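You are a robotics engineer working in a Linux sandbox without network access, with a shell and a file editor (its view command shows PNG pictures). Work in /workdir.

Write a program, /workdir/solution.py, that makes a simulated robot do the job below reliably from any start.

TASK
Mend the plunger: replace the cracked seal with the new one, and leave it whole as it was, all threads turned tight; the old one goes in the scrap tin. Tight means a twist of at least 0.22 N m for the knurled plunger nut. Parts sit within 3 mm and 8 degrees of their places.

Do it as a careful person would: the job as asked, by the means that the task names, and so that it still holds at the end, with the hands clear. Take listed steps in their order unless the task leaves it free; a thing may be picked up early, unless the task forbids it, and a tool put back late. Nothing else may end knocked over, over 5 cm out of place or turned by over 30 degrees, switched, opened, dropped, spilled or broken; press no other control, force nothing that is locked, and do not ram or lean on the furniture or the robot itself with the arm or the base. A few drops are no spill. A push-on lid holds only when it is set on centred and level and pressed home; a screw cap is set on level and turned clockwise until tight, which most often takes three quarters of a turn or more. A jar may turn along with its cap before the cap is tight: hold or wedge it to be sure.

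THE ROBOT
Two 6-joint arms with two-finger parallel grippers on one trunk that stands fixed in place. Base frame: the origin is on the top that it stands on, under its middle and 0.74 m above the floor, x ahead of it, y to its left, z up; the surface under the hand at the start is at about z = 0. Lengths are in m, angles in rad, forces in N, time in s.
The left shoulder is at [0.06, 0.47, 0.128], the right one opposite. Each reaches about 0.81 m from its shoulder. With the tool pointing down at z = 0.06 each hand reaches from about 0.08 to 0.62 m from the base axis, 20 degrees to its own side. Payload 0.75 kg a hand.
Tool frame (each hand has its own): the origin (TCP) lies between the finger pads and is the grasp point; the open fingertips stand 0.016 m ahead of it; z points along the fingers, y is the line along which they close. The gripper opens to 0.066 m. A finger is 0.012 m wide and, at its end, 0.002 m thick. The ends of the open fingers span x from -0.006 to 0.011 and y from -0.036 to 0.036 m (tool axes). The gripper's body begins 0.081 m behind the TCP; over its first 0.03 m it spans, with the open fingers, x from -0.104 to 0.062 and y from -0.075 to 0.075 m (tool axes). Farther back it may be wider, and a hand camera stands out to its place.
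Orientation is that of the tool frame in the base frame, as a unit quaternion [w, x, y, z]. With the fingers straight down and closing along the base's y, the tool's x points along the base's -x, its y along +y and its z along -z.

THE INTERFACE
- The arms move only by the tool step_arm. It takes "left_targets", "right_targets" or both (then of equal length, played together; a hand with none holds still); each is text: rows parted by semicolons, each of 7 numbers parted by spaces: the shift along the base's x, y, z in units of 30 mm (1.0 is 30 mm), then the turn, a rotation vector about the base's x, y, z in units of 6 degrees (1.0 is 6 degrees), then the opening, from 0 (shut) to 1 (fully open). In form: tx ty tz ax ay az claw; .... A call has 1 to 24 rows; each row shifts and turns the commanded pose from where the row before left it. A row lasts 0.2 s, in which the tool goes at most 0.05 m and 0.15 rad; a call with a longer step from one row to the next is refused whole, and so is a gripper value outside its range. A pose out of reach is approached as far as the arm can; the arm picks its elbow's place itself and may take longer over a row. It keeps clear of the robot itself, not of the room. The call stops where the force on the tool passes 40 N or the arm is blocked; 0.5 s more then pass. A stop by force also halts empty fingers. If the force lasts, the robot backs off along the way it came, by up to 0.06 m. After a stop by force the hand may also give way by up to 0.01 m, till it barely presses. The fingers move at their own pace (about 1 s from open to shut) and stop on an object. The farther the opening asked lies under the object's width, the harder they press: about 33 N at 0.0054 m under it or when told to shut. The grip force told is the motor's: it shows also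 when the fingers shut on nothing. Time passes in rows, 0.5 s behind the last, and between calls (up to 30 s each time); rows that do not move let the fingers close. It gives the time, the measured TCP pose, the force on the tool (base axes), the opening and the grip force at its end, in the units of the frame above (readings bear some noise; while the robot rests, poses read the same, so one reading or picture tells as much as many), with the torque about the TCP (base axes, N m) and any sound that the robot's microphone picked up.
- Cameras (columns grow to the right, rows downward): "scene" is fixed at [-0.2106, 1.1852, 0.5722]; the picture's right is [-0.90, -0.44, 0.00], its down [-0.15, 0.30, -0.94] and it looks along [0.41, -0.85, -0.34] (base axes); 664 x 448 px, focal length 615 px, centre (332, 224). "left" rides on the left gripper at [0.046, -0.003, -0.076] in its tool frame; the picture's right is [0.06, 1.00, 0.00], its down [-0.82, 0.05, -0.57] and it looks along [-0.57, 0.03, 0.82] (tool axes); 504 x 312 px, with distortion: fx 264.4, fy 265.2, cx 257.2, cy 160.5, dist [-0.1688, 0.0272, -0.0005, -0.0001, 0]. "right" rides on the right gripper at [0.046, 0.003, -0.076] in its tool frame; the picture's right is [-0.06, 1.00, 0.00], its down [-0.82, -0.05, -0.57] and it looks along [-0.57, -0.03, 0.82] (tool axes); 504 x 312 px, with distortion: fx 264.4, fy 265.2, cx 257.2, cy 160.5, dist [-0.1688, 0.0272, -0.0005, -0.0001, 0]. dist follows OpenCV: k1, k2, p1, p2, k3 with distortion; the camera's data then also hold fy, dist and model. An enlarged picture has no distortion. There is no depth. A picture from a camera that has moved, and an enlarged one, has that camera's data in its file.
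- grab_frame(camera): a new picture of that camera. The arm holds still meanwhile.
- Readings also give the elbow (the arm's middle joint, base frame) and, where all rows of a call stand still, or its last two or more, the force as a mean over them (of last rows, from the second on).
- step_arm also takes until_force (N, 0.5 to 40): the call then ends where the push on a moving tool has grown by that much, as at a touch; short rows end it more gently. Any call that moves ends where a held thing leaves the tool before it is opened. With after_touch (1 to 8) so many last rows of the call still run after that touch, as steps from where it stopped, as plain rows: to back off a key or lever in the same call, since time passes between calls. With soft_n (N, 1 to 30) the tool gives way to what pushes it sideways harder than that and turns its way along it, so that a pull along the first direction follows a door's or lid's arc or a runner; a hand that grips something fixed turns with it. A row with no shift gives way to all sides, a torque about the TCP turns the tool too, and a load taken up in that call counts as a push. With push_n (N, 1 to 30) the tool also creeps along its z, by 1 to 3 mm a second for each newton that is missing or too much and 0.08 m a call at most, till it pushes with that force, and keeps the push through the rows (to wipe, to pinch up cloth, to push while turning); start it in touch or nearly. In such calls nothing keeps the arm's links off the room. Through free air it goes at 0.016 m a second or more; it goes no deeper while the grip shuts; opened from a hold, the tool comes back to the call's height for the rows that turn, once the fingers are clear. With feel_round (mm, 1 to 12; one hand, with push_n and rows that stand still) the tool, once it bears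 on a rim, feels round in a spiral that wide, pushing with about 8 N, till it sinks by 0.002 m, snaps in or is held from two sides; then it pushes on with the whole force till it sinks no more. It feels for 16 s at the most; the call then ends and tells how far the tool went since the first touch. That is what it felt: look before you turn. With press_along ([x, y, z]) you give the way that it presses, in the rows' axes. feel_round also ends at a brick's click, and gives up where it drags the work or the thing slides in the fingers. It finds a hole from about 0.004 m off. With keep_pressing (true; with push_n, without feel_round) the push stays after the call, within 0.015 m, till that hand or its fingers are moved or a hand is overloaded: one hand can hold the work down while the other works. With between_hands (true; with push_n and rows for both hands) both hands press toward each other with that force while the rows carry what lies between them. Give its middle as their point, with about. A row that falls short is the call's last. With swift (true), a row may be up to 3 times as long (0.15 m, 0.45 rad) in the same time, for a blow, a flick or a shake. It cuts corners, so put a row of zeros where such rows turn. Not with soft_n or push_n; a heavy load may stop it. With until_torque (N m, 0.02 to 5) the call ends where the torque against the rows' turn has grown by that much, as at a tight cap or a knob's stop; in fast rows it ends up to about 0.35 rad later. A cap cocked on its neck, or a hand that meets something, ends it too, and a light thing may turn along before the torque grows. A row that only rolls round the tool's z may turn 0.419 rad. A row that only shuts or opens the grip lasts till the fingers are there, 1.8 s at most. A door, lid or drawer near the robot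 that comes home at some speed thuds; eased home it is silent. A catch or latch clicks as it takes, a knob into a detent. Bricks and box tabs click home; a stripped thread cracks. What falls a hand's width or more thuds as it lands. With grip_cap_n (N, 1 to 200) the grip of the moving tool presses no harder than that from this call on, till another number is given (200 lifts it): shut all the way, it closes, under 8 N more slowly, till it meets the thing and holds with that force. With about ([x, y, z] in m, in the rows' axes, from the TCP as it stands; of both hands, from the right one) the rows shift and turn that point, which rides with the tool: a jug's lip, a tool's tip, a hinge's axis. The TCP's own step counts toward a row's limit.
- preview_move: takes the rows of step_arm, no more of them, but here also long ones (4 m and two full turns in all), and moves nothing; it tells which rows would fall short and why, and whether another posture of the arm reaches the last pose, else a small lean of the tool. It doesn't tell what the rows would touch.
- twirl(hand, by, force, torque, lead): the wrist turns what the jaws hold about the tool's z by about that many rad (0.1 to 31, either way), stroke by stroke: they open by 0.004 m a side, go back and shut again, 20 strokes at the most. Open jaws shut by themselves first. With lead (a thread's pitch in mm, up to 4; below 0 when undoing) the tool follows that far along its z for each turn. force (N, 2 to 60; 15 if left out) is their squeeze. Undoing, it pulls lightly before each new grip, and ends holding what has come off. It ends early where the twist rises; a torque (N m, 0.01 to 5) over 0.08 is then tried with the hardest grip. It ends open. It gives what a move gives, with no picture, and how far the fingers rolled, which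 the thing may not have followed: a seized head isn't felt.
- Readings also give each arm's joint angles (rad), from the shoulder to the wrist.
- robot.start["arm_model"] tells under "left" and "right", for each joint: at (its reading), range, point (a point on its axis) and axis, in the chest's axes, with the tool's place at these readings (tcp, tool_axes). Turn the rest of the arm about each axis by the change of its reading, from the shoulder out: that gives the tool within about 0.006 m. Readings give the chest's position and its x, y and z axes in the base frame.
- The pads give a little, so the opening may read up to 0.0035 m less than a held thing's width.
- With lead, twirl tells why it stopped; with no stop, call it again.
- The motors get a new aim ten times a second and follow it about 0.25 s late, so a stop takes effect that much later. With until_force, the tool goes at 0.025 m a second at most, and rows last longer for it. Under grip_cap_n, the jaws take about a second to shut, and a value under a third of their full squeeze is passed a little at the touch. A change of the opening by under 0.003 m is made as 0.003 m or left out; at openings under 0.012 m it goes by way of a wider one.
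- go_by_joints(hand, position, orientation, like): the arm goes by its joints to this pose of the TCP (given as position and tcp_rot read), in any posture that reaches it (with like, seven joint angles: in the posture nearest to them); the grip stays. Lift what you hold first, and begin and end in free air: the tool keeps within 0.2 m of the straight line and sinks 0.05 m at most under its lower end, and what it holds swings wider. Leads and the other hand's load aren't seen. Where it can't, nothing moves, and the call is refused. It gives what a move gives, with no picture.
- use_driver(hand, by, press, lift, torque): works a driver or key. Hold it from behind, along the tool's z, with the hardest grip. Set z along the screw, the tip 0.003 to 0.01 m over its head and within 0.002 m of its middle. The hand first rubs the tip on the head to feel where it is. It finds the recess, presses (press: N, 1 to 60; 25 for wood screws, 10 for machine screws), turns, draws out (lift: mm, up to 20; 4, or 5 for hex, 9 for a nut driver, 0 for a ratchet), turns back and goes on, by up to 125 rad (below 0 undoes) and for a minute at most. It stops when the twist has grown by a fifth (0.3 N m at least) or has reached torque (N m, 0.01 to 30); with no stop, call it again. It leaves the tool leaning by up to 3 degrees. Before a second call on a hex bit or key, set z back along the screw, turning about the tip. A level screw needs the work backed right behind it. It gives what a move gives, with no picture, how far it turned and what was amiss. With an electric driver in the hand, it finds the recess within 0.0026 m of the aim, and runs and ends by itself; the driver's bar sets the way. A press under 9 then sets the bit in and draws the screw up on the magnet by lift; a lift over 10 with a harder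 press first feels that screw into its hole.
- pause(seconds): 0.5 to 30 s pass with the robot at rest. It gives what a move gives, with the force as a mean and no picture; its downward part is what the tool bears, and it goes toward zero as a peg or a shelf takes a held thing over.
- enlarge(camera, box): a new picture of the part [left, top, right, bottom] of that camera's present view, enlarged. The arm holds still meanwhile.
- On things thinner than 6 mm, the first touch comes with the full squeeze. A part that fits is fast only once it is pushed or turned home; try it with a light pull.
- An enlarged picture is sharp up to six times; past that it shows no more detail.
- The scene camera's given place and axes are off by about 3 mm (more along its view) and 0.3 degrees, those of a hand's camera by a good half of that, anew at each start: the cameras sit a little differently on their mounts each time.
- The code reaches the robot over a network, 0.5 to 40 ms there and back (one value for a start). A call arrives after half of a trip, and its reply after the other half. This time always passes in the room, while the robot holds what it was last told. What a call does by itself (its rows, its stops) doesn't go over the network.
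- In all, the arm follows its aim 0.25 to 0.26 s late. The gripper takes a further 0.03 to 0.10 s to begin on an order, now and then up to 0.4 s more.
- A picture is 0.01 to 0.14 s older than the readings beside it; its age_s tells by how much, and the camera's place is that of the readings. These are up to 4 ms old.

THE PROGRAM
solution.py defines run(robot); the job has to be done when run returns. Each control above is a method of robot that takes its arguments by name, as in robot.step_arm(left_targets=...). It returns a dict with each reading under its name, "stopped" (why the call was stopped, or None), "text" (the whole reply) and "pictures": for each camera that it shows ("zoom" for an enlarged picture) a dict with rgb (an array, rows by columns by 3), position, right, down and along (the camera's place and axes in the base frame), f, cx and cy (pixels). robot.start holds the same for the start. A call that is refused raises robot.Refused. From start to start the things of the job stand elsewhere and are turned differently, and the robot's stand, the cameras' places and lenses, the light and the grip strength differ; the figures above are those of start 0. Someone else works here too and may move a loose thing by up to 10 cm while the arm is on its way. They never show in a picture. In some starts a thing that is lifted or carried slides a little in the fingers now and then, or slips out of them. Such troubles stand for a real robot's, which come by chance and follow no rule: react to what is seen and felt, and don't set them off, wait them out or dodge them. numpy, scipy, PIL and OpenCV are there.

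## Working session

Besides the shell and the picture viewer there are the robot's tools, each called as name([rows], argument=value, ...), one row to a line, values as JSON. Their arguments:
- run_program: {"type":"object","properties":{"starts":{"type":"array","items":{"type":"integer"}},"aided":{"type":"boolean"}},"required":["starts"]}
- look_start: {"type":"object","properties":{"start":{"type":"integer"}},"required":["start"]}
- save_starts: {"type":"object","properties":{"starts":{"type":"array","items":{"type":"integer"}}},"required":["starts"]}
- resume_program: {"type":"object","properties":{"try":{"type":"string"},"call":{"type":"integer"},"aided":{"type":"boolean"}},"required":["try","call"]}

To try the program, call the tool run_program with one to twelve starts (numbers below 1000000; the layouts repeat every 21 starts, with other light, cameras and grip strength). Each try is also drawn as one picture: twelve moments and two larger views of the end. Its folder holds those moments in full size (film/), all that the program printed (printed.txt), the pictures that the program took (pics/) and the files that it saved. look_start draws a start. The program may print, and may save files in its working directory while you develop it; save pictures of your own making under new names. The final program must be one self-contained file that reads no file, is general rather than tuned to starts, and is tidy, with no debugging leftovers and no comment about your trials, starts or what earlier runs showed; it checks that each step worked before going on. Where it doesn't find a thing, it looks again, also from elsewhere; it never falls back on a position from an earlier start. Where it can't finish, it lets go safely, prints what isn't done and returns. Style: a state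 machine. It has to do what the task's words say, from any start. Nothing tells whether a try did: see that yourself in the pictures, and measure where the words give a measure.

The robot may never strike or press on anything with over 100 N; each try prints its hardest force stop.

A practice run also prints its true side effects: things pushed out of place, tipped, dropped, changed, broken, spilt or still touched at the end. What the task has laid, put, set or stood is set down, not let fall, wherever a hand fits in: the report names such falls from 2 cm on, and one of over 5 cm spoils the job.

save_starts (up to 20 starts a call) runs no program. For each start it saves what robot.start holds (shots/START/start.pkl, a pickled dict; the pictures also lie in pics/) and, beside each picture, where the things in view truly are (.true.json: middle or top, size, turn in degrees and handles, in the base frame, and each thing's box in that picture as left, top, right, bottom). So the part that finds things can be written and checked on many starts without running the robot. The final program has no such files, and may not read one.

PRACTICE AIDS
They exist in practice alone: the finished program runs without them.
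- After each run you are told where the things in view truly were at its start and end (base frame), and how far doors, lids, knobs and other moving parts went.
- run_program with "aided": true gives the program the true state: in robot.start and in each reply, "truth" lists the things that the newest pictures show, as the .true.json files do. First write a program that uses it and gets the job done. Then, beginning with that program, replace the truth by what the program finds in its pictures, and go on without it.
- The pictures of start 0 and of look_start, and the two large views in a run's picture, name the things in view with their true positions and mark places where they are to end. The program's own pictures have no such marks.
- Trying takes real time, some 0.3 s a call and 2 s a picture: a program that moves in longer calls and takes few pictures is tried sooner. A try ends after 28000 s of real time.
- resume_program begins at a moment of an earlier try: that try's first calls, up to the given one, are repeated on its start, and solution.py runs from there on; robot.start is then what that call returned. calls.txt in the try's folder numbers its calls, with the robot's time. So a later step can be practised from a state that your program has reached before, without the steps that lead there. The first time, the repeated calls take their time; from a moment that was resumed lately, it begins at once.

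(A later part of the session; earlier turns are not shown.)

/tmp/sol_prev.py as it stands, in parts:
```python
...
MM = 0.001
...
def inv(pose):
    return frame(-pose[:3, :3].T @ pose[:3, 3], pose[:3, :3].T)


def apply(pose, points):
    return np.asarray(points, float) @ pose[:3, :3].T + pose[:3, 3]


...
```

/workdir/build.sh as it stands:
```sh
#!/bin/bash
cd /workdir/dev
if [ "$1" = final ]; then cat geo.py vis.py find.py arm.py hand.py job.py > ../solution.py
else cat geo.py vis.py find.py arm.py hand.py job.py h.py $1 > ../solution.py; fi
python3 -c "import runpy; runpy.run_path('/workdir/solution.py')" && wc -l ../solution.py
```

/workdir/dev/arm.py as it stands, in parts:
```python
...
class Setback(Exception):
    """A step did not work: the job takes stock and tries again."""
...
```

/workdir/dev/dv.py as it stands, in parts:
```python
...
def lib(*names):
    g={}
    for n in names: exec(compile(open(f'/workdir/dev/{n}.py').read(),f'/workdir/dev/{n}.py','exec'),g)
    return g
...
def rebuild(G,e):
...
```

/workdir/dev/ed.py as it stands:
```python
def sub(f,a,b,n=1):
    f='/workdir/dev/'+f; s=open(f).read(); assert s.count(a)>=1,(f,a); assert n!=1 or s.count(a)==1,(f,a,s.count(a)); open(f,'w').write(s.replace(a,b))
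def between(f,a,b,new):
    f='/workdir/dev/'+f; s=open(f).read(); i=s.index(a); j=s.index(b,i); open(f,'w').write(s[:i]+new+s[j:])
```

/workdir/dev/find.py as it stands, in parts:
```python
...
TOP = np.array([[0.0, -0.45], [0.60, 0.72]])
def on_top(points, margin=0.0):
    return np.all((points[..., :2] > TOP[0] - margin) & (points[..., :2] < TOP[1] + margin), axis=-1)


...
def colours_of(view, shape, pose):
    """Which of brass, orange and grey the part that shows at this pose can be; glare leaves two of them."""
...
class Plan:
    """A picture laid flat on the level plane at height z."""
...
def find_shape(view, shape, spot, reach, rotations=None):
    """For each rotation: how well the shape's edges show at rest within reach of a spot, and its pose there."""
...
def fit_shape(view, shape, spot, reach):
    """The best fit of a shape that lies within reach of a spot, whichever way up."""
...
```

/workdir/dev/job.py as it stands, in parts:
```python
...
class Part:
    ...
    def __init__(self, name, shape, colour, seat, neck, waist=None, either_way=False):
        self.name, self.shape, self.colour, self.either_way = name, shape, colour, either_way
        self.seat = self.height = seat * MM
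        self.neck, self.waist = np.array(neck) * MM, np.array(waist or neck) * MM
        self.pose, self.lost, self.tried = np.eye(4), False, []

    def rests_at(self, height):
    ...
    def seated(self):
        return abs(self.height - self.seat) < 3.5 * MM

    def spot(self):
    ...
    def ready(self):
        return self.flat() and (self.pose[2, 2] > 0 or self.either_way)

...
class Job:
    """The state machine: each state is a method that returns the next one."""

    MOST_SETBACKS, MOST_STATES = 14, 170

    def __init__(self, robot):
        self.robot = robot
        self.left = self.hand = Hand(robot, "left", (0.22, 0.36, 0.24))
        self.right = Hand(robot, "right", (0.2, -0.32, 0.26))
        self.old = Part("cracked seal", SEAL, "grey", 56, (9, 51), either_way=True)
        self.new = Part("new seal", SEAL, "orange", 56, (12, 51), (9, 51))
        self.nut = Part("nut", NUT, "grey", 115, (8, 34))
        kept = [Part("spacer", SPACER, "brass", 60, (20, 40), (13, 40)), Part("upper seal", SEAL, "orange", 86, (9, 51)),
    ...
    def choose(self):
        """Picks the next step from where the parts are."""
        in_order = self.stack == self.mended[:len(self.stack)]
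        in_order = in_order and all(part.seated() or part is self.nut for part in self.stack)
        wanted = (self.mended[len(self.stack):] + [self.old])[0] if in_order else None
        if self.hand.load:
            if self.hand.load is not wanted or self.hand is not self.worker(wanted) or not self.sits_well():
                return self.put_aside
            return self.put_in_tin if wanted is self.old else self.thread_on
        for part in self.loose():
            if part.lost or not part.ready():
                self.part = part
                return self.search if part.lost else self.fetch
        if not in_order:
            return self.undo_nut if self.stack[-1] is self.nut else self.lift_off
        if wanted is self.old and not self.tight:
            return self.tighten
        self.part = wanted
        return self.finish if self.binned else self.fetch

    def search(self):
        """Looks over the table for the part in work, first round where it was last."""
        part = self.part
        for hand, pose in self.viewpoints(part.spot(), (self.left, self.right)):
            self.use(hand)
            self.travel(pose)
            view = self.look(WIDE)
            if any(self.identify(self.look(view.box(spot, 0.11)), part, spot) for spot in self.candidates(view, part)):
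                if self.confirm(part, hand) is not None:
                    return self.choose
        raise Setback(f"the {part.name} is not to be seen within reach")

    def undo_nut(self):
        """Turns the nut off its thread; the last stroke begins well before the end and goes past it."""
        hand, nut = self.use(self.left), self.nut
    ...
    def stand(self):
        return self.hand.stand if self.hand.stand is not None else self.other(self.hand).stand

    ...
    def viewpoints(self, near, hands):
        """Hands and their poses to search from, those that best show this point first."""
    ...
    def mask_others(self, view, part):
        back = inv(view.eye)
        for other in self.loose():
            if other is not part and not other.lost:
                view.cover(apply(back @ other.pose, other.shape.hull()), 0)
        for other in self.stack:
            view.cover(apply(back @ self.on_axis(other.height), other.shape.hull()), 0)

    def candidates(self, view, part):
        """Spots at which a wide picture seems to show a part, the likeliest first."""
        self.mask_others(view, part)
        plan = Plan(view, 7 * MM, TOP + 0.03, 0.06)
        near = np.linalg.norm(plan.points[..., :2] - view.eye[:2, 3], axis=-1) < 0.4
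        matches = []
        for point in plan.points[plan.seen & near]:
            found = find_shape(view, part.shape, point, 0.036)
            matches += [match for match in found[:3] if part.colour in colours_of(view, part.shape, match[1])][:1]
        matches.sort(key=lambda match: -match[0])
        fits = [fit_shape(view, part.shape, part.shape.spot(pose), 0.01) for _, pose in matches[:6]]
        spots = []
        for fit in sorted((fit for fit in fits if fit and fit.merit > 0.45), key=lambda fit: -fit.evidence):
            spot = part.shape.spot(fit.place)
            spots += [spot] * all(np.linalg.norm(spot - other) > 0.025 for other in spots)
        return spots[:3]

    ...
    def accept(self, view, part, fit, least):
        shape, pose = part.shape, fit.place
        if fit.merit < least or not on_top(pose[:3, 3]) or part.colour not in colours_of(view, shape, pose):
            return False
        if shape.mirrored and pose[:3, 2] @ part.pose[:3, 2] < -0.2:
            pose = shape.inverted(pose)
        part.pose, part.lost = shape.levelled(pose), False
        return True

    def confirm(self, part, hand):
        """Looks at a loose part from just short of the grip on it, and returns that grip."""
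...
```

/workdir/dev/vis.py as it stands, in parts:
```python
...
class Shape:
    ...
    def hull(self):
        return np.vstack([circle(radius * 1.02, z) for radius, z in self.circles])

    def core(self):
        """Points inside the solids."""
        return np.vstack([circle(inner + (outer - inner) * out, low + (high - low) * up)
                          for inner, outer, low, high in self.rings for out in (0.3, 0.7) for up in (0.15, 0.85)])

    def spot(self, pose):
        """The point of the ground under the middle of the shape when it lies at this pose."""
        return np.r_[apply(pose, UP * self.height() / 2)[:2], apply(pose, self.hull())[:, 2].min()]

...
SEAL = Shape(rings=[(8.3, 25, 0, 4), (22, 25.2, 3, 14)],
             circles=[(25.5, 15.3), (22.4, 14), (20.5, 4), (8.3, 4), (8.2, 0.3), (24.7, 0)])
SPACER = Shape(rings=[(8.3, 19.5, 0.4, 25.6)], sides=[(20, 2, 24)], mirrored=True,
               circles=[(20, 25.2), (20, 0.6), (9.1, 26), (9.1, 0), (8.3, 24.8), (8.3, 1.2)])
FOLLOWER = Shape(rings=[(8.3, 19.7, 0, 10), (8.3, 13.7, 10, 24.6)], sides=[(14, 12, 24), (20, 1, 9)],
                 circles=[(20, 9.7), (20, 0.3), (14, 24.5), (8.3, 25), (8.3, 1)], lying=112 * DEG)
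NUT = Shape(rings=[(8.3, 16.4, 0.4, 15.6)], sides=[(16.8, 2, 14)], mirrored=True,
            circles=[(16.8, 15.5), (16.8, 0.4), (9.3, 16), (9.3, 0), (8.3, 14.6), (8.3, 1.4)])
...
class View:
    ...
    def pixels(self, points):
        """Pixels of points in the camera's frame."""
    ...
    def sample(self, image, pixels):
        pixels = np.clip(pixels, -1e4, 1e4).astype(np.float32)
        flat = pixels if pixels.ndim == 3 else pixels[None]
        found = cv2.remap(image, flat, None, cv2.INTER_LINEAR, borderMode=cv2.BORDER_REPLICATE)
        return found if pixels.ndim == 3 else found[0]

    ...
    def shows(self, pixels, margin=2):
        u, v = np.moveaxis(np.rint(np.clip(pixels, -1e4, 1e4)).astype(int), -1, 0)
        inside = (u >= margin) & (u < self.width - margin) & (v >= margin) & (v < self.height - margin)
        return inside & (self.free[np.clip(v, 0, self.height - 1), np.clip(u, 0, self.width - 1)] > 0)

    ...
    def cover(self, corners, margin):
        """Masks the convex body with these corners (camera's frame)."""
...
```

View /tmp/show.png

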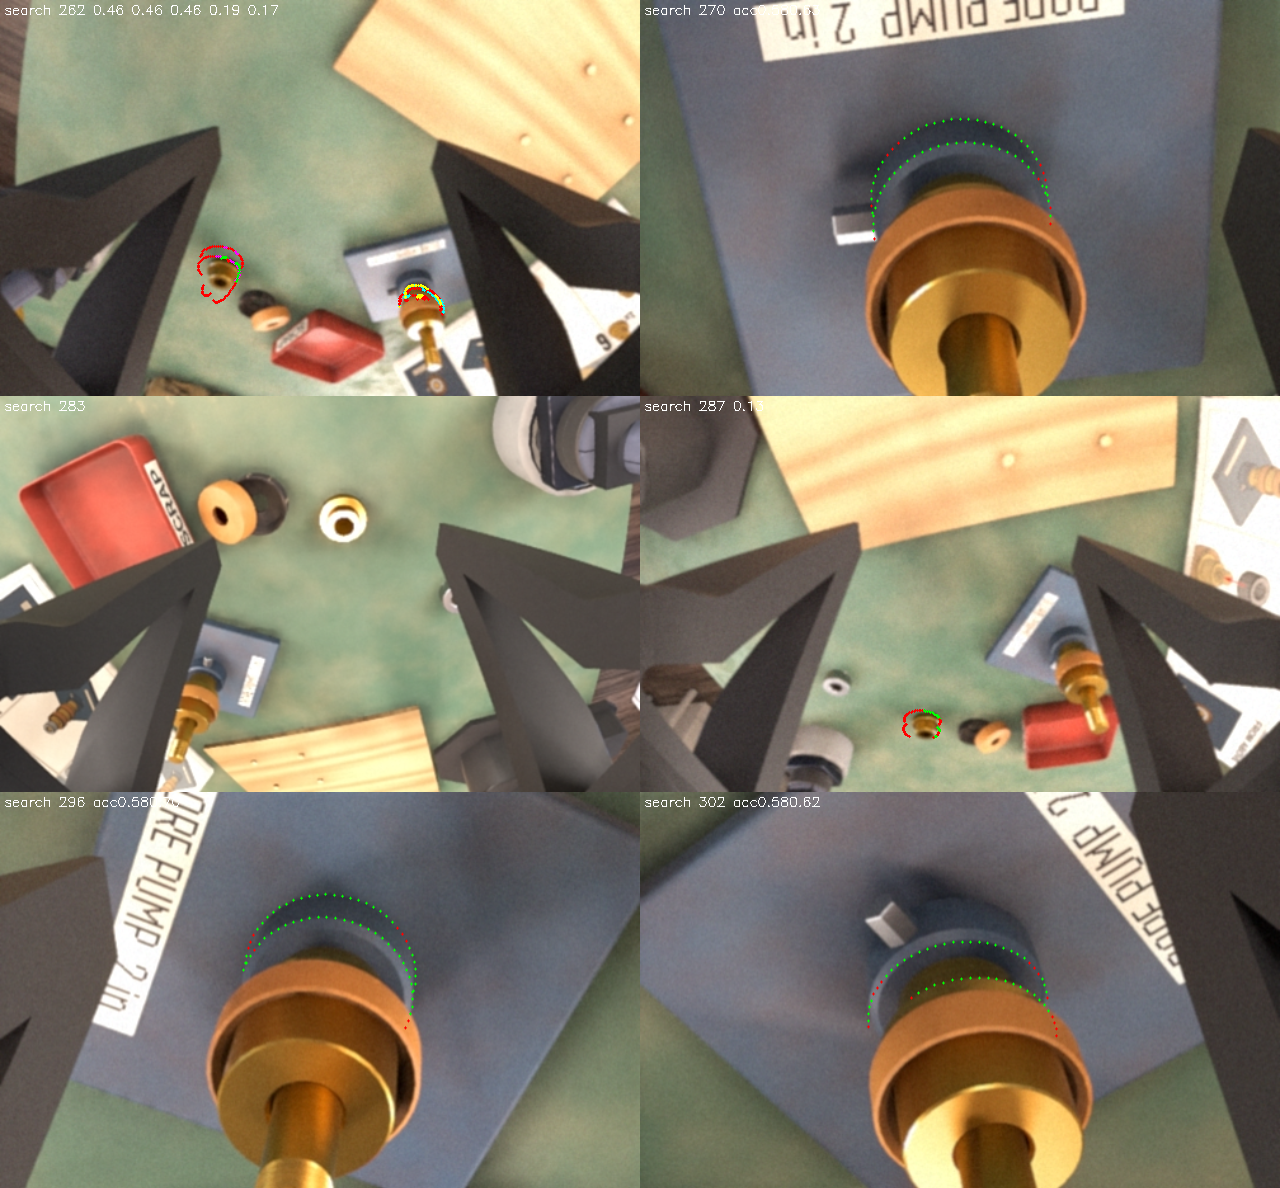

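```bash
cd /workdir; cat dev/dv.py | head -50; cat > /tmp/c1.py <<'E'
import sys; sys.path.insert(0,'/workdir/dev')
from dv import *
G=lib('geo','vis','find'); globals().update(G)
L=pickle.load(open('/workdir/runs/020_start11/log.pkl','rb'))
np.set_printoptions(precision=2,suppress=True)
for e in L:
    if 'cands' not in e or e['part']!='upper seal': continue
    v=rebuild(G,e); c=np.array([.275,-.011,.007])
    px=v.pixels(apply(inv(v.eye),c))
    if not v.shows(px[None])[0]: continue
    for masked in (1,0):
        v=rebuild(G,e)
        if masked:
            for n,P in e['others']: v.cover(apply(inv(v.eye)@P,{'nut':NUT,'spacer':SPACER,'follower':FOLLOWER}.get(n,SEAL).hull()),0)
        found=find_shape(v,SEAL,c,0.036)
        s=''
        for sc,P in found[:3]:
            pix=v.pixels(apply(inv(v.eye)@P,SEAL.core())); s+=f" {sc:.1f} t{np.degrees(np.arccos(P[2,2])):.0f} {SEAL.spot(P)[:2]*1000} {colours_of(v,SEAL,P)} {np.median(v.sample(v.hues,pix),axis=0)}"
        f=fit_shape(v,SEAL,c,0.01)
        print(e['tag'],e['hand'][0],f"d{np.linalg.norm(v.eye[:2,3]-c[:2]):.2f}",masked,s[:150],'| fit',f and round(f.merit,2))
E
python3 /tmp/c1.py
```

```text
import numpy as np, cv2, json, pickle
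from PIL import Image
from scipy.spatial.transform import Rotation as Rot
np.set_printoptions(precision=2,suppress=True,linewidth=200)
def loadpic(base):
    d=json.load(open(base+'.json')); d['rgb']=np.array(Image.open(base+'.png').convert('RGB'))
    for k in ['position','right','down','along']: d[k]=np.array(d[k])
    return d
def proj(d,P):
    R=np.stack([d['right'],d['down'],d['along']],1)
    Q=(np.atleast_2d(P)-d['position'])@R
    return Q[:,:2]/Q[:,2:]*[d['f'],d.get('fy',d['f'])]+[d['cx'],d['cy']]
def mosaic(ims,cols,path,scale=1):
    h=max(i.shape[0] for i in ims);w=max(i.shape[1] for i in ims)
    rows=(len(ims)+cols-1)//cols
    W=np.zeros((h*rows,w*cols,3),np.uint8)
    for j,i in enumerate(ims): W[(j//cols)*h:(j//cols)*h+i.shape[0],(j%cols)*w:(j%cols)*w+i.shape[1]]=i
    if scale!=1: W=cv2.resize(W,None,fx=scale,fy=scale,interpolation=cv2.INTER_AREA if scale<1 else cv2.INTER_CUBIC)
    Image.fromarray(W).save(path)
def lib(*names):
    g={}
    for n in names: exec(compile(open(f'/workdir/dev/{n}.py').read(),f'/workdir/dev/{n}.py','exec'),g)
    return g
def draw(view,fits,K=2,gamma=0.7,crop=None):
    im=(255*(view.rgb/255.)**gamma).astype(np.uint8).copy()
    im[view.free==0]=im[view.free==0]//2+np.array([0,0,60],np.uint8)
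    im=cv2.resize(im,None,fx=K,fy=K,interpolation=cv2.INTER_CUBIC)
    for f in fits:
        if not hasattr(f,'marks'): continue
        for p,ok in zip(f.marks[0],f.found):
            q=(p+0.5)*K-0.5
            cv2.circle(im,(int(round(q[0]*16)),int(round(q[1]*16))),16,(0,255,0) if ok else (255,0,0),-1,cv2.LINE_AA,4)
    if crop: im=im[crop[1]*K:crop[3]*K,crop[0]*K:crop[2]*K]
    return im
def toolpose(r,h='left'):
    w=r[h+'_tcp_rot']; T=np.eye(4); T[:3,:3]=Rot.from_quat([*w[1:],w[0]]).as_matrix(); T[:3,3]=r[h+'_position']; return T
def rebuild(G,e):
    p=dict(e['pic']); p['rgb']=cv2.imdecode(p.pop('jpg'),1)
    v=G['View'](p); v.eye=e['place']@G['inv'](e['mount'])
    for s in (-1,1): v.cover(G['apply'](e['mount'],G['finger_hull'](e['gap'],s)),0.008*v.focal[0])
    if e['load']:
        sh={'nut':'NUT','spacer':'SPACER','follower':'FOLLOWER'}.get(e['load'],'SEAL')
        v.cover(G['apply'](e['mount']@e['hold'],G[sh].hull()),0.01*v.focal[0])
    return v
search 262 l d0.40 1  2.9 t90 [306.25   2.75] {'grey'} [ 0.21 -0.14] 2.8 t90 [307.5 -13.5] {'grey'} [ 0.35 -0.17] 2.8 t90 [306.25   7.75] {'grey'} [ 0.2  -0.13] | fit 0.73
search 262 l d0.40 0  3.6 t20 [270.   4.] {'orange'} [ 0.31 -0.43] 3.5 t90 [267.5   17.75] {'grey'} [ 0.23 -0.29] 3.4 t20 [265.    12.75] {'grey'} [ 0.27 -0.33] | fit 0.68
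search 265 l d0.40 1  3.0 t90 [307.5    0.25] {'grey'} [ 0.22 -0.15] 2.9 t90 [307.5    5.25] {'grey'} [ 0.17 -0.16] 2.8 t90 [308.75   1.5 ] {'grey'} [ 0.29 -0.14] | fit 0.72
search 265 l d0.40 0  3.2 t90 [271.25  12.75] {'grey'} [ 0.17 -0.28] 3.2 t20 [271.25   4.  ] {'orange'} [ 0.31 -0.42] 3.1 t160 [277.5   -2.25] {'grey'} [ 0.15 -0.27] | fit 0.72
search 267 l d0.40 1  3.1 t90 [306.25 -22.25] {'grey'} [ 0.35 -0.15] 2.9 t90 [292.5 -26. ] {'grey'} [ 0.2 -0.2] 2.9 t90 [306.25 -19.75] {'grey'} [ 0.33 -0.16] | fit 0.75
search 267 l d0.40 0  3.5 t20 [271.25   2.75] {'orange'} [ 0.28 -0.45] 3.3 t160 [272.5    2.75] {'grey'} [ 0.23 -0.33] 3.3 t90 [271.25  10.25] {'grey'} [ 0.21 -0.27] | fit 0.81
search 276 l d0.38 1  2.8 t90 [282.5  11.5] {'grey'} [ 0.16 -0.34] 2.8 t20 [278.75   2.75] {'orange'} [ 0.31 -0.43] 2.8 t160 [280.     2.75] {'grey'} [ 0.25 -0.39] | fit 0.83
search 276 l d0.38 0  4.4 t90 [281.25  12.75] {'grey'} [ 0.2  -0.36] 4.4 t160 [280.     2.75] {'grey'} [ 0.25 -0.39] 4.2 t90 [281.25  15.25] {'grey'} [ 0.22 -0.36] | fit 0.76
search 283 r d0.12 1  2.7 t160 [268.75   0.25] {'orange'} [ 0.27 -0.5 ] 2.6 t160 [270.    1.5] {'orange'} [ 0.27 -0.5 ] 2.4 t20 [268.75   0.25] {'orange'} [ 0.29 -0.52] | fit 0.73
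search 283 r d0.12 0  5.2 t160 [270.     0.25] {'orange'} [ 0.27 -0.5 ] 4.3 t20 [268.75   0.25] {'orange'} [ 0.29 -0.52] 4.2 t160 [271.25   1.5 ] {'orange'} [ 0.26 -0.48] | fit 0.89
search 287 l d0.43 1  2.6 t90 [285.    12.75] {'grey'} [ 0.17 -0.33] 2.6 t160 [281.25   4.  ] {'grey'} [ 0.26 -0.4 ] 2.6 t90 [310.  -6.] {'grey'} [ 0.03 -0.23] | fit 0.85
search 287 l d0.43 0  4.0 t160 [281.25   4.  ] {'grey'} [ 0.26 -0.4 ] 4.0 t90 [282.5   17.75] {'grey'} [ 0.23 -0.36] 4.0 t90 [283.75  15.25] {'grey'} [ 0.2  -0.35] | fit 0.76
search 295 l d0.34 1  3.3 t160 [282.5   -4.75] {'orange'} [ 0.27 -0.46] 3.2 t20 [282.5  -3.5] {'orange'} [ 0.34 -0.47] 2.9 t90 [291.25   6.5 ] {'orange'} [ 0.25 -0.45] | fit 0.9
search 295 l d0.34 0  5.3 t160 [282.5   -4.75] {'orange'} [ 0.27 -0.46] 5.0 t90 [288.75   4.  ] {'orange'} [ 0.24 -0.44] 4.9 t90 [288.75   6.5 ] {'orange'} [ 0.28 -0.45] | fit 0.89
search 301 l d0.10 1  3.2 t160 [272.5   -7.25] {'orange'} [ 0.32 -0.49] 3.1 t20 [271.25  -6.  ] {'orange'} [ 0.35 -0.51] 2.9 t160 [271.25  -6.  ] {'orange'} [ 0.34 -0.46] | fit 0.78
search 301 l d0.10 0  5.5 t160 [272.5  -8.5] {'orange'} [ 0.31 -0.48] 4.7 t160 [272.5   -7.25] {'orange'} [ 0.32 -0.48] 4.7 t20 [271.25  -7.25] {'orange'} [ 0.36 -0.51] | fit 0.88
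search 311 l d0.12 1  3.5 t160 [275.  -6.] {'orange'} [ 0.29 -0.44] 3.4 t160 [275.    -4.75] {'orange'} [ 0.32 -0.47] 3.4 t180 [275.   -8.5] {'orange'} [ 0.29 -0.45] | fit 0.94
search 311 l d0.12 0  5.7 t160 [275.  -6.] {'orange'} [ 0.29 -0.44] 5.1 t20 [275.    -7.25] {'orange'} [ 0.28 -0.44] 5.1 t180 [275.   -8.5] {'orange'} [ 0.29 -0.45] | fit 0.94
search 313 l d0.58 1  2.7 t90 [310.   -37.25] {'grey'} [ 0.01 -0.22] 2.5 t90 [308.75 -39.75] {'grey'} [ 0.02 -0.22] 2.5 t90 [310. -31.] {'grey'} [ 0.02 -0.22] | fit 0.72
search 313 l d0.58 0  3.5 t90 [286.25  22.75] {'grey'} [ 0.19 -0.32] 3.5 t90 [286.25  22.75] {'grey'} [ 0.21 -0.32] 3.5 t90 [285.    20.25] {'grey'} [ 0.22 -0.32] | fit 0.73
search 329 r d0.38 1  3.4 t90 [265.  -13.5] {'orange'} [ 0.3  -0.45] 3.2 t90 [263.75 -14.75] {'orange'} [ 0.28 -0.43] 3.1 t90 [307.5  -19.75] {'grey'} [ 0.3  -0.17] | fit 0.67
search 329 r d0.38 0  4.6 t90 [267.5 -11. ] {'orange'} [ 0.26 -0.44] 4.2 t90 [270.   -8.5] {'orange'} [ 0.24 -0.42] 3.9 t160 [270.   -3.5] {'orange'} [ 0.33 -0.49] | fit 0.75
search 340 r d0.09 1  3.4 t160 [272.5  -1. ] {'orange'} [ 0.25 -0.46] 3.3 t160 [271.25  -1.  ] {'orange'} [ 0.29 -0.48] 3.2 t160 [271.25  -2.25] {'orange'} [ 0.29 -0.49] | fit 0.94
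search 340 r d0.09 0  6.2 t160 [271.25  -1.  ] {'orange'} [ 0.29 -0.49] 5.5 t20 [272.5  -1. ] {'orange'} [ 0.25 -0.46] 5.5 t160 [271.25  -1.  ] {'orange'} [ 0.29 -0.48] | fit 0.94
search 348 r d0.38 1  3.1 t90 [272.5  -19.75] {'orange'} [ 0.21 -0.43] 2.8 t90 [301.25 -46.  ] {'grey'} [ 0.11 -0.18] 2.8 t90 [270.   -22.25] {'orange'} [ 0.25 -0.43] | fit 0.73
search 348 r d0.38 0  4.1 t90 [272.5 -18.5] {'orange'} [ 0.21 -0.44] 3.7 t160 [273.75 -11.  ] {'orange'} [ 0.29 -0.47] 3.7 t90 [272.5  -19.75] {'orange'} [ 0.21 -0.44] | fit 0.81
search 361 r d0.08 1  3.3 t160 [270.    -2.25] {'orange'} [ 0.27 -0.49] 3.1 t160 [270.   -3.5] {'orange'} [ 0.27 -0.47] 3.1 t160 [270.    -2.25] {'orange'} [ 0.28 -0.49] | fit 0.76
search 361 r d0.08 0  5.9 t160 [271.25  -2.25] {'orange'} [ 0.27 -0.49] 4.7 t20 [271.25  -2.25] {'orange'} [ 0.28 -0.49] 4.7 t180 [272.5  -1. ] {'orange'} [ 0.28 -0.49] | fit 0.91
search 363 r d0.32 1  3.0 t160 [277.5   -9.75] {'orange'} [ 0.29 -0.45] 3.0 t20 [277.5   -9.75] {'orange'} [ 0.34 -0.47] 2.9 t90 [286.25 -23.5 ] {'orange'} [ 0.3  -0.45] | fit 0.75
search 363 r d0.32 0  5.9 t160 [275.    -9.75] {'orange'} [ 0.33 -0.48] 5.7 t90 [282.5  -22.25] {'orange'} [ 0.31 -0.46] 5.5 t160 [275.   -8.5] {'orange'} [ 0.29 -0.47] | fit 0.87
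```

```bash
cd /workdir/dev; python3 - <<'E'
from ed import *
sub('job.py','''        self.mask_others(view, part)
        plan = Plan(view, 7 * MM, TOP + 0.03, 0.06)
''','''        plan = Plan(view, 7 * MM, TOP + 0.03, 0.06)
        self.mask_others(view, part)
''')
sub('job.py','''        if fit.merit < least or not on_top(pose[:3, 3]) or part.colour not in colours_of(view, shape, pose):
            return False
''','''        can_lie = on_top(pose[:3, 3]) and np.linalg.norm((shape.spot(pose) - self.stand()[:3, 3])[:2]) > 0.03
        if fit.merit < least or not can_lie or part.colour not in colours_of(view, shape, pose):
            return False
''')
sub('job.py','''        return abs(self.height - self.seat) < 3.5 * MM
''','''        return abs(self.height - self.seat) < 4.5 * MM
''')
sub('job.py','''        self.pose, self.lost, self.tried = np.eye(4), False, []
''','''        self.pose, self.lost, self.searches, self.tried = np.eye(4), False, 0, []
''')
sub('job.py','''            if part.lost or not part.ready():
                self.part = part
''','''            can_wait = part is self.old and part.searches and not self.tight
            if (part.lost or not part.ready()) and not can_wait:
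                self.part = part
''')
sub('job.py','''        part = self.part
        for hand, pose in self.viewpoints(part.spot(), (self.left, self.right)):
''','''        part = self.part
        if part.searches == self.MOST_SEARCHES:
            return self.give_up
        for hand, pose in self.viewpoints(part.spot(), (self.left, self.right)):
''')
sub('job.py','''                if self.confirm(part, hand) is not None:
                    return self.choose
        raise Setback(f"the {part.name} is not to be seen within reach")
''','''                if self.confirm(part, hand) is not None:
                    part.searches = 0
                    return self.choose
        part.searches += 1
        raise Setback(f"the {part.name} is not to be seen within reach")
''')
sub('job.py','''    MOST_SETBACKS, MOST_STATES = 14, 170
''','''    MOST_SETBACKS, MOST_STATES, MOST_SEARCHES = 14, 170, 3
''')
E
grep -n "def recover" -A28 job.py
```

```text
266:    def recover(self):
267-        """Gets the hand clear, and finds out whether the part in work is held, on the rod or lost."""
268-        hand, part = self.hand, self.part
269-        hand.note(self.robot.pause(seconds=1.0))
270-        place = hand.place()
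271-        at_rod = hand.stand is not None and np.linalg.norm((place - hand.stand)[:2, 3]) < 0.04 and place[2, 3] > 0.06
272-        if hand.load and not hand.holds():
273-            hand.load.lose(place[:3, 3])
274-        if not hand.holds() or not hand.load or hand.load in self.stack:
275-            hand.load = None
276-            hand.grip(0.066)
277-        hand.lift(max(place[2, 3], ROD_TOP + 0.05 if at_rod else 0.09), pace=0.015, free=False)
278-        if abs(hand.q[3]) < 0.2:
279-            hand.face_ahead()
280-        self.travel(self.outlook(hand, place[:3, 3]), free=False)
281-        hand.jump(hand.pose[:3, 3] + UP * 0.01)
282-        if self.left.stand is None:
283-            return self.survey
284-        if at_rod and part and not hand.load and (part.lost or part in self.stack):
285-            self.stack = [other for other in self.stack if other is not part] + [part]
286-            part.lost = not self.on_rod(self.hover(), part)
287-            if part.lost:
288-                self.stack.pop().lose(hand.stand[:3, 3])
289-        return self.choose
290-
291-    def finish(self):
292-        self.retire()
293-        print("Done: the new seal is in, the nut is tight and the cracked seal lies in the tin.")
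294-
```

```bash
cd /workdir; grep -c "on_rod" runs/01[2-9]_*/out.txt runs/020_*/out.txt | awk -F: '{s+=$2} END{print s}'; grep "on_rod.*False" runs/01[2-9]_*/out.txt runs/020_*/out.txt | cut -c1-140 | head -30; python3 - <<'E'
import re,glob,collections,numpy as np
d=collections.defaultdict(list)
for f in glob.glob('/workdir/runs/01[5-9]_*/out.txt')+glob.glob('/workdir/runs/020_*/out.txt'):
    if '020_start9' in f: continue
    for l in open(f):
        m=re.search(r'on_rod (.+?) True .* s(\S+)/(\d+)',l)
        if m: d[m[1]].append(float(m[2]))
for k,v in d.items(): print(k,len(v),np.percentile(v,[0,5,50]))
E
ls runs | tail -40 | tr '\n' ' '
```

```text
1309
nut 275 [0.75 0.81 0.88]
follower 37 [0.84  0.848 0.9  ]
upper seal 36 [0.85   0.8675 0.93  ]
spacer 35 [0.86  0.891 0.94 ]
cracked seal 17 [0.72  0.736 0.86 ]
new seal 16 [0.8  0.83 0.94]
013_start8 013_start9 014_start22 014_start23 014_start25 014_start28 014_start31 014_start34 014_start39 014_start41 015_start1 015_start13 015_start20 015_start3 015_start31 015_start6 016_start31 017_start31 018_start42 018_start47 018_start51 018_start55 018_start58 018_start62 019_start1 019_start10 019_start13 019_start17 019_start19 019_start4 019_start6 019_start8 020_start0 020_start11 020_start14 020_start17 020_start2 020_start4 020_start7 020_start9 
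```

```bash
cd /workdir; sed -i '$ s/.*/SEED,NDROP,INVP=7,2,[.1,.2,.1,.1,.5]/' dev/exp9.py; ./build.sh exp9.py
```

```text
1896 ../solution.py
```

run_program(starts=[9,3,5,12,15,16,18,20], aided=true)

```text
start 9: the program ran to its end; ended at 644 s after 472 calls; force stops 0; side effects: none; picture: runs/021_start9/film.png
truly, at the start (base frame, m): plunger stand middle [0.407, 0.142, 0.065], turned -100.0 degrees; seal middle [0.432, 0.482, 0.017], turned 159.0 degrees; brass spacer middle [0.407, 0.142, 0.073], turned -100.0 degrees; seal middle [0.407, 0.142, 0.094], turned -100.0 degrees; brass follower middle [0.407, 0.142, 0.102], turned -100.0 degrees; knurled plunger nut middle [0.407, 0.142, 0.123], turned -100.0 degrees; cracked seal middle [0.407, 0.142, 0.064], turned -100.0 degrees; scrap tin top [0.364, -0.084, 0.004], turned -85.0 degrees; scrap tin middle [0.364, -0.084, 0.018], turned -85.0 degrees; plunger parts board middle [0.33, 0.436, 0.008], turned -92.0 degrees; plunger leaflet middle [0.613, 0.12, 0.133], turned -90.0 degrees
truly, at the end (base frame, m): plunger stand middle [0.407, 0.142, 0.065], turned -100.0 degrees; seal middle [0.408, 0.142, 0.064], turned -174.0 degrees; brass spacer middle [0.407, 0.141, 0.073], turned -26.0 degrees; seal middle [0.407, 0.141, 0.094], turned -107.0 degrees; brass follower middle [0.407, 0.142, 0.102], turned 0.0 degrees; knurled plunger nut middle [0.407, 0.142, 0.123], turned 129.0 degrees; cracked seal middle [0.364, -0.081, 0.012], turned -77.0 degrees; scrap tin top [0.364, -0.084, 0.004], turned -85.0 degrees; plunger parts board middle [0.33, 0.436, 0.008], turned -92.0 degrees; brown shorts middle [0.311, -0.482, 0.032], its own corners (two of the hem, then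 the upper outer ends) [[0.268, -0.443, 0.001], [0.288, -0.55, 0.001], [0.316, -0.561, 0.023], [0.225, -0.45, 0.001]], the middle of its top edge [0.324, -0.562, 0.051], 21% lying open; scrap tin middle [0.364, -0.084, 0.018], turned -85.0 degrees
plan {'invert': {np.str_('follower')}, 'drop': {'spacer', 'upper seal'}}
Setback in choose: the follower is no longer in the fingers
Setback in choose: the upper seal is no longer in the fingers
Setback in choose: the spacer is no longer in the fingers
Done: the new seal is in, the nut is tight and the cracked seal lies in the tin.
cpu 83 looks 90

start 3: the program ran to its end; ended at 752 s after 496 calls; force stops 0; side effects: none; picture: runs/021_start3/film.png
truly, at the start (base frame, m): plunger stand middle [0.403, 0.125, 0.065], turned -84.0 degrees; seal middle [0.389, 0.424, 0.017], turned 136.0 degrees; brass spacer middle [0.403, 0.125, 0.073], turned -84.0 degrees; seal middle [0.403, 0.125, 0.094], turned -84.0 degrees; brass follower middle [0.403, 0.125, 0.102], turned -84.0 degrees; knurled plunger nut middle [0.403, 0.125, 0.123], turned -84.0 degrees; cracked seal middle [0.403, 0.125, 0.064], turned -84.0 degrees; scrap tin top [0.355, -0.09, 0.004], turned -96.0 degrees; scrap tin middle [0.355, -0.09, 0.018], turned -96.0 degrees; plunger parts board middle [0.333, 0.39, 0.008], turned -90.0 degrees; plunger leaflet middle [0.615, 0.129, 0.133], turned -91.0 degrees
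truly, at the end (base frame, m): plunger stand middle [0.403, 0.125, 0.065], turned -84.0 degrees; seal middle [0.403, 0.124, 0.064], turned 155.0 degrees; brass spacer middle [0.402, 0.125, 0.073], turned -100.0 degrees; seal middle [0.403, 0.124, 0.094], turned 2.0 degrees; brass follower middle [0.402, 0.125, 0.102], turned 50.0 degrees; knurled plunger nut middle [0.403, 0.125, 0.123], turned -150.0 degrees; cracked seal middle [0.353, -0.091, 0.012], turned -79.0 degrees; scrap tin top [0.355, -0.09, 0.004], turned -96.0 degrees; plunger parts board middle [0.333, 0.39, 0.008], turned -90.0 degrees; brown shorts middle [0.311, -0.482, 0.032], its own corners (two of the hem, then the upper outer ends) [[0.268, -0.443, 0.001], [0.288, -0.55, 0.001], [0.316, -0.561, 0.023], [0.225, -0.45, 0.001]], the middle of its top edge [0.325, -0.562, 0.051], 21% lying open; scrap tin middle [0.355, -0.09, 0.018], turned -96.0 degrees
plan {'invert': {np.str_('upper seal')}, 'drop': {'nut', 'follower'}}
Setback in choose: stopped in row 20 (left hand): the held thing left the tool; the commanded pose is now the measured one
Setback in choose: the follower is no longer in the fingers
Setback in choose: the upper seal is no longer in the fingers
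Done: the new seal is in, the nut is tight and the cracked seal lies in the tin.
cpu 124 looks 106

start 5: the program ran to its end; ended at 644 s after 453 calls; force stops 0; side effects: none; picture: runs/021_start5/film.png
truly, at the start (base frame, m): plunger stand middle [0.363, 0.096, 0.065], turned -91.0 degrees; seal middle [0.361, 0.354, 0.017], turned 66.0 degrees; brass spacer middle [0.363, 0.096, 0.073], turned -91.0 degrees; seal middle [0.363, 0.096, 0.094], turned -91.0 degrees; brass follower middle [0.363, 0.096, 0.102], turned -91.0 degrees; knurled plunger nut middle [0.363, 0.096, 0.123], turned -91.0 degrees; cracked seal middle [0.363, 0.096, 0.064], turned -91.0 degrees; scrap tin top [0.424, -0.073, 0.004], turned -80.0 degrees; scrap tin middle [0.424, -0.073, 0.018], turned -80.0 degrees; plunger parts board middle [0.329, 0.398, 0.008], turned -90.0 degrees; plunger leaflet middle [0.619, 0.146, 0.133], turned -91.0 degrees
truly, at the end (base frame, m): plunger stand middle [0.362, 0.096, 0.065], turned -91.0 degrees; seal middle [0.363, 0.096, 0.064], turned 21.0 degrees; brass spacer middle [0.363, 0.096, 0.073], turned -107.0 degrees; seal middle [0.362, 0.097, 0.094], turned 145.0 degrees; brass follower middle [0.362, 0.096, 0.102], turned 150.0 degrees; knurled plunger nut middle [0.362, 0.096, 0.123], turned -32.0 degrees; cracked seal middle [0.425, -0.074, 0.012], turned -125.0 degrees; scrap tin top [0.424, -0.073, 0.004], turned -80.0 degrees; plunger parts board middle [0.329, 0.398, 0.008], turned -90.0 degrees; brown shorts middle [0.311, -0.482, 0.032], its own corners (two of the hem, then the upper outer ends) [[0.268, -0.443, 0.001], [0.288, -0.55, 0.001], [0.316, -0.561, 0.023], [0.225, -0.45, 0.001]],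 the middle of its top edge [0.324, -0.562, 0.051], 21% lying open; scrap tin middle [0.424, -0.073, 0.018], turned -80.0 degrees; filter parts board middle [0.206, 0.4, -0.194], turned -90.0 degrees
plan {'invert': {np.str_('none')}, 'drop': {'cracked seal', 'follower', 'upper seal'}}
Setback in choose: the follower is no longer in the fingers
Setback in choose: the upper seal is no longer in the fingers
Setback in choose: the cracked seal is no longer in the fingers
Done: the new seal is in, the nut is tight and the cracked seal lies in the tin.
cpu 86 looks 87

start 12: the program ran to its end; ended at 782 s after 549 calls; force stops 0; side effects: none; picture: runs/021_start12/film.png
truly, at the start (base frame, m): plunger stand middle [0.381, 0.123, 0.065], turned -97.0 degrees; seal middle [0.367, 0.441, 0.017], turned -112.0 degrees; brass spacer middle [0.381, 0.123, 0.073], turned -97.0 degrees; seal middle [0.381, 0.123, 0.094], turned -97.0 degrees; brass follower middle [0.381, 0.123, 0.102], turned -97.0 degrees; knurled plunger nut middle [0.381, 0.123, 0.123], turned -97.0 degrees; cracked seal middle [0.381, 0.123, 0.064], turned -97.0 degrees; scrap tin top [0.353, -0.104, 0.004], turned -84.0 degrees; scrap tin middle [0.353, -0.104, 0.018], turned -84.0 degrees; plunger parts board middle [0.333, 0.39, 0.008], turned -90.0 degrees; plunger leaflet middle [0.617, 0.125, 0.133], turned -89.0 degrees
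truly, at the end (base frame, m): plunger stand middle [0.381, 0.123, 0.065], turned -98.0 degrees; seal middle [0.381, 0.122, 0.064], turned -23.0 degrees; brass spacer middle [0.381, 0.123, 0.073], turned 19.0 degrees; seal middle [0.381, 0.123, 0.094], turned 115.0 degrees; brass follower middle [0.381, 0.122, 0.102], turned -114.0 degrees; knurled plunger nut middle [0.381, 0.123, 0.123], turned -61.0 degrees; cracked seal middle [0.356, -0.104, 0.012], turned -84.0 degrees; scrap tin top [0.353, -0.104, 0.004], turned -84.0 degrees; plunger parts board middle [0.333, 0.39, 0.008], turned -90.0 degrees; brown shorts middle [0.311, -0.482, 0.032], its own corners (two of the hem, then the upper outer ends) [[0.268, -0.443, 0.001], [0.288, -0.55, 0.001], [0.316, -0.561, 0.023], [0.225, -0.45, 0.001]], the middle of its top edge [0.325, -0.562, 0.051], 21% lying open; scrap tin middle [0.353, -0.104, 0.018], turned -84.0 degrees
plan {'invert': {np.str_('new seal')}, 'drop': {'spacer', 'upper seal'}}
Setback in choose: the upper seal is no longer in the fingers
Setback in choose: the spacer is no longer in the fingers
Setback in choose: the new seal is no longer in the fingers
Done: the new seal is in, the nut is tight and the cracked seal lies in the tin.
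cpu 121 looks 111

start 15: the program ran to its end; ended at 813 s after 597 calls; force stops 0; side effects: none; picture: runs/021_start15/film.png
truly, at the start (base frame, m): plunger stand middle [0.399, 0.144, 0.065], turned -107.0 degrees; seal middle [0.383, 0.35, 0.017], turned 178.0 degrees; brass spacer middle [0.399, 0.144, 0.073], turned -107.0 degrees; seal middle [0.399, 0.144, 0.094], turned -107.0 degrees; brass follower middle [0.399, 0.144, 0.102], turned -107.0 degrees; knurled plunger nut middle [0.399, 0.144, 0.123], turned -107.0 degrees; cracked seal middle [0.399, 0.144, 0.064], turned -107.0 degrees; scrap tin top [0.424, -0.061, 0.004], turned -98.0 degrees; scrap tin middle [0.424, -0.061, 0.018], turned -98.0 degrees; plunger parts board middle [0.333, 0.39, 0.008], turned -90.0 degrees; plunger leaflet middle [0.621, 0.097, 0.133], turned -90.0 degrees
truly, at the end (base frame, m): plunger stand middle [0.399, 0.144, 0.065], turned -107.0 degrees; seal middle [0.399, 0.143, 0.064], turned -172.0 degrees; brass spacer middle [0.399, 0.143, 0.073], turned 78.0 degrees; seal middle [0.399, 0.144, 0.094], turned -119.0 degrees; brass follower middle [0.399, 0.143, 0.102], turned 24.0 degrees; knurled plunger nut middle [0.399, 0.144, 0.123], turned 1.0 degrees; cracked seal middle [0.427, -0.062, 0.012], turned -91.0 degrees; scrap tin top [0.424, -0.061, 0.004], turned -98.0 degrees; plunger parts board middle [0.333, 0.39, 0.008], turned -90.0 degrees; brown shorts middle [0.311, -0.482, 0.032], its own corners (two of the hem, then the upper outer ends) [[0.268, -0.443, 0.001], [0.288, -0.55, 0.001], [0.316, -0.561, 0.023], [0.225, -0.45, 0.001]], the middle of its top edge [0.324, -0.562, 0.051], 21% lying open; scrap tin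 middle [0.424, -0.061, 0.018], turned -98.0 degrees
plan {'invert': {np.str_('follower')}, 'drop': {'spacer', 'nut'}}
Setback in choose: the nut is no longer in the fingers
Setback in choose: the follower is no longer in the fingers
Setback in choose: the spacer is no longer in the fingers
Setback in thread_on: the nut is upside down
Done: the new seal is in, the nut is tight and the cracked seal lies in the tin.
cpu 112 looks 122

start 16: the program ran to its end; ended at 1405 s after 607 calls; force stops 0; side effects: none; picture: runs/021_start16/film.png
truly, at the start (base frame, m): plunger stand middle [0.377, 0.131, 0.065], turned -109.0 degrees; seal middle [0.325, 0.399, 0.017], turned 32.0 degrees; brass spacer middle [0.377, 0.131, 0.073], turned -109.0 degrees; seal middle [0.377, 0.131, 0.094], turned -109.0 degrees; brass follower middle [0.377, 0.131, 0.102], turned -109.0 degrees; knurled plunger nut middle [0.377, 0.131, 0.123], turned -109.0 degrees; cracked seal middle [0.377, 0.131, 0.064], turned -109.0 degrees; scrap tin top [0.4, -0.066, 0.004], turned -73.0 degrees; scrap tin middle [0.4, -0.066, 0.018], turned -73.0 degrees; plunger parts board middle [0.334, 0.391, 0.008], turned -90.0 degrees; plunger leaflet middle [0.62, 0.125, 0.133], turned -90.0 degrees
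truly, at the end (base frame, m): plunger stand middle [0.377, 0.131, 0.065], turned -109.0 degrees; brass spacer middle [0.377, 0.131, 0.073], turned -124.0 degrees; seal middle [0.377, 0.131, 0.064], turned -139.0 degrees; brass follower middle [0.277, 0.218, 0.013], turned -36.0 degrees; knurled plunger nut middle [0.167, 0.139, 0.008], turned 44.0 degrees; cracked seal middle [0.206, -0.004, 0.008], turned -136.0 degrees; plunger parts board middle [0.334, 0.391, 0.008], turned -90.0 degrees; brown shorts middle [0.311, -0.482, 0.032], its own corners (two of the hem, then the upper outer ends) [[0.268, -0.443, 0.001], [0.288, -0.55, 0.001], [0.316, -0.561, 0.023], [0.225, -0.45, 0.001]], the middle of its top edge [0.325, -0.562, 0.051], 21% lying open; scrap tin middle [0.4, -0.066, 0.018], turned -73.0 degrees
truly, parts that move: jar sealer switch turns from 0 (shut) to 50 (open) degrees: -0 at the start, -0 to -0 on the way, -0 at the end
plan {'invert': {np.str_('nut')}, 'drop': {'new seal', 'follower'}}
Setback in choose: the follower is no longer in the fingers
Setback in choose: the new seal is no longer in the fingers
Setback in search: the upper seal is not to be seen within reach
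Setback in search: the upper seal is not to be seen within reach
CAPPED
cpu 426 looks 211

start 18: the program ran to its end; ended at 759 s after 536 calls; force stops 2, the hardest at 58 N; side effects: none; picture: runs/021_start18/film.png
truly, at the start (base frame, m): plunger stand middle [0.394, 0.06, 0.065], turned -102.0 degrees; seal middle [0.384, 0.421, 0.017], turned 71.0 degrees; brass spacer middle [0.394, 0.06, 0.073], turned -102.0 degrees; seal middle [0.394, 0.06, 0.094], turned -102.0 degrees; brass follower middle [0.394, 0.06, 0.102], turned -102.0 degrees; knurled plunger nut middle [0.394, 0.06, 0.123], turned -102.0 degrees; cracked seal middle [0.394, 0.06, 0.064], turned -102.0 degrees; scrap tin top [0.329, -0.133, 0.004], turned -69.0 degrees; scrap tin middle [0.329, -0.133, 0.018], turned -69.0 degrees; plunger parts board middle [0.328, 0.341, 0.008], turned -91.0 degrees; plunger leaflet middle [0.621, 0.075, 0.133], turned -90.0 degrees
truly, at the end (base frame, m): plunger stand middle [0.393, 0.06, 0.065], turned -103.0 degrees; seal middle [0.393, 0.06, 0.064], turned 139.0 degrees; brass spacer middle [0.393, 0.061, 0.073], turned -116.0 degrees; seal middle [0.393, 0.061, 0.094], turned 57.0 degrees; brass follower middle [0.394, 0.06, 0.102], turned -103.0 degrees; knurled plunger nut middle [0.393, 0.06, 0.123], turned -55.0 degrees; cracked seal middle [0.328, -0.136, 0.012], turned 172.0 degrees; scrap tin top [0.329, -0.133, 0.004], turned -69.0 degrees; plunger parts board middle [0.327, 0.341, 0.008], turned -91.0 degrees; brown shorts middle [0.311, -0.532, 0.032], its own corners (two of the hem, then the upper outer ends) [[0.268, -0.493, 0.001], [0.288, -0.6, 0.001], [0.316, -0.611, 0.023], [0.225, -0.5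, 0.001]], the middle of its top edge [0.324, -0.612, 0.051], 21% lying open; scrap tin middle [0.329, -0.133, 0.018], turned -69.0 degrees
plan {'invert': {np.str_('upper seal')}, 'drop': {'new seal', 'cracked seal'}}
Setback in choose: the upper seal is no longer in the fingers
Setback in choose: the cracked seal is no longer in the fingers
Setback in choose: the new seal is no longer in the fingers
Setback in search: stopped in row 11 (left hand): the force on the tool passed its limit at 58 N (the readings are from after the stop); the commanded pose is now the measured one
Setback in fetch: stopped in row 2 (left hand): the force on the tool passed its limit at 47 N (the readings are from after the stop); the commanded pose is now the measured one
Done: the new seal is in, the nut is tight and the cracked seal lies in the tin.
cpu 116 looks 105

start 20: the program ran to its end; ended at 664 s after 449 calls; force stops 0; side effects: none; picture: runs/021_start20/film.png
truly, at the start (base frame, m): plunger stand middle [0.409, 0.186, 0.065], turned -106.0 degrees; seal middle [0.443, 0.551, 0.017], turned -164.0 degrees; brass spacer middle [0.409, 0.186, 0.073], turned -106.0 degrees; seal middle [0.409, 0.186, 0.094], turned -106.0 degrees; brass follower middle [0.409, 0.186, 0.102], turned -106.0 degrees; knurled plunger nut middle [0.409, 0.186, 0.123], turned -106.0 degrees; cracked seal middle [0.409, 0.186, 0.064], turned -106.0 degrees; scrap tin top [0.332, 0.006, 0.004], turned -101.0 degrees; brown shorts middle [0.311, -0.382, 0.032], its own corners (two of the hem, then the upper outer ends) [[0.268, -0.343, 0.001], [0.288, -0.45, 0.001], [0.316, -0.461, 0.023], [0.225, -0.35, 0.001]], the middle of its top edge [0.324, -0.462, 0.051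], 21% lying open; scrap tin middle [0.332, 0.006, 0.018], turned -101.0 degrees; plunger leaflet middle [0.613, 0.22, 0.133], turned -90.0 degrees; plunger parts board middle [0.333, 0.517, 0.008], turned -90.0 degrees
truly, at the end (base frame, m): plunger stand middle [0.409, 0.186, 0.065], turned -106.0 degrees; seal middle [0.409, 0.186, 0.064], turned 174.0 degrees; brass spacer middle [0.41, 0.186, 0.073], turned 150.0 degrees; seal middle [0.409, 0.186, 0.094], turned -108.0 degrees; brass follower middle [0.409, 0.186, 0.102], turned -117.0 degrees; knurled plunger nut middle [0.409, 0.186, 0.123], turned -159.0 degrees; cracked seal middle [0.333, 0.007, 0.012], turned -140.0 degrees; scrap tin top [0.332, 0.006, 0.004], turned -101.0 degrees; brown shorts middle [0.311, -0.382, 0.032], its own corners (two of the hem, then the upper outer ends) [[0.268, -0.343, 0.001], [0.288, -0.45, 0.001], [0.316, -0.461, 0.023], [0.225, -0.35, 0.001]], the middle of its top edge [0.324, -0.462, 0.051], 21% lying open; plunger parts board middle [0.333, 0.517, 0.008], turned -90.0 degrees; scrap tin middle [0.332, 0.006, 0.018], turned -101.0 degrees; plunger leaflet middle [0.613, 0.22, 0.133], turned -90.0 degrees
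plan {'invert': {np.str_('none')}, 'drop': {'nut', 'spacer', 'cracked seal'}}
Setback in choose: the nut is no longer in the fingers
Setback in choose: the spacer is no longer in the fingers
Setback in choose: the cracked seal is no longer in the fingers
Done: the new seal is in, the nut is tight and the cracked seal lies in the tin.
cpu 84 looks 90
```

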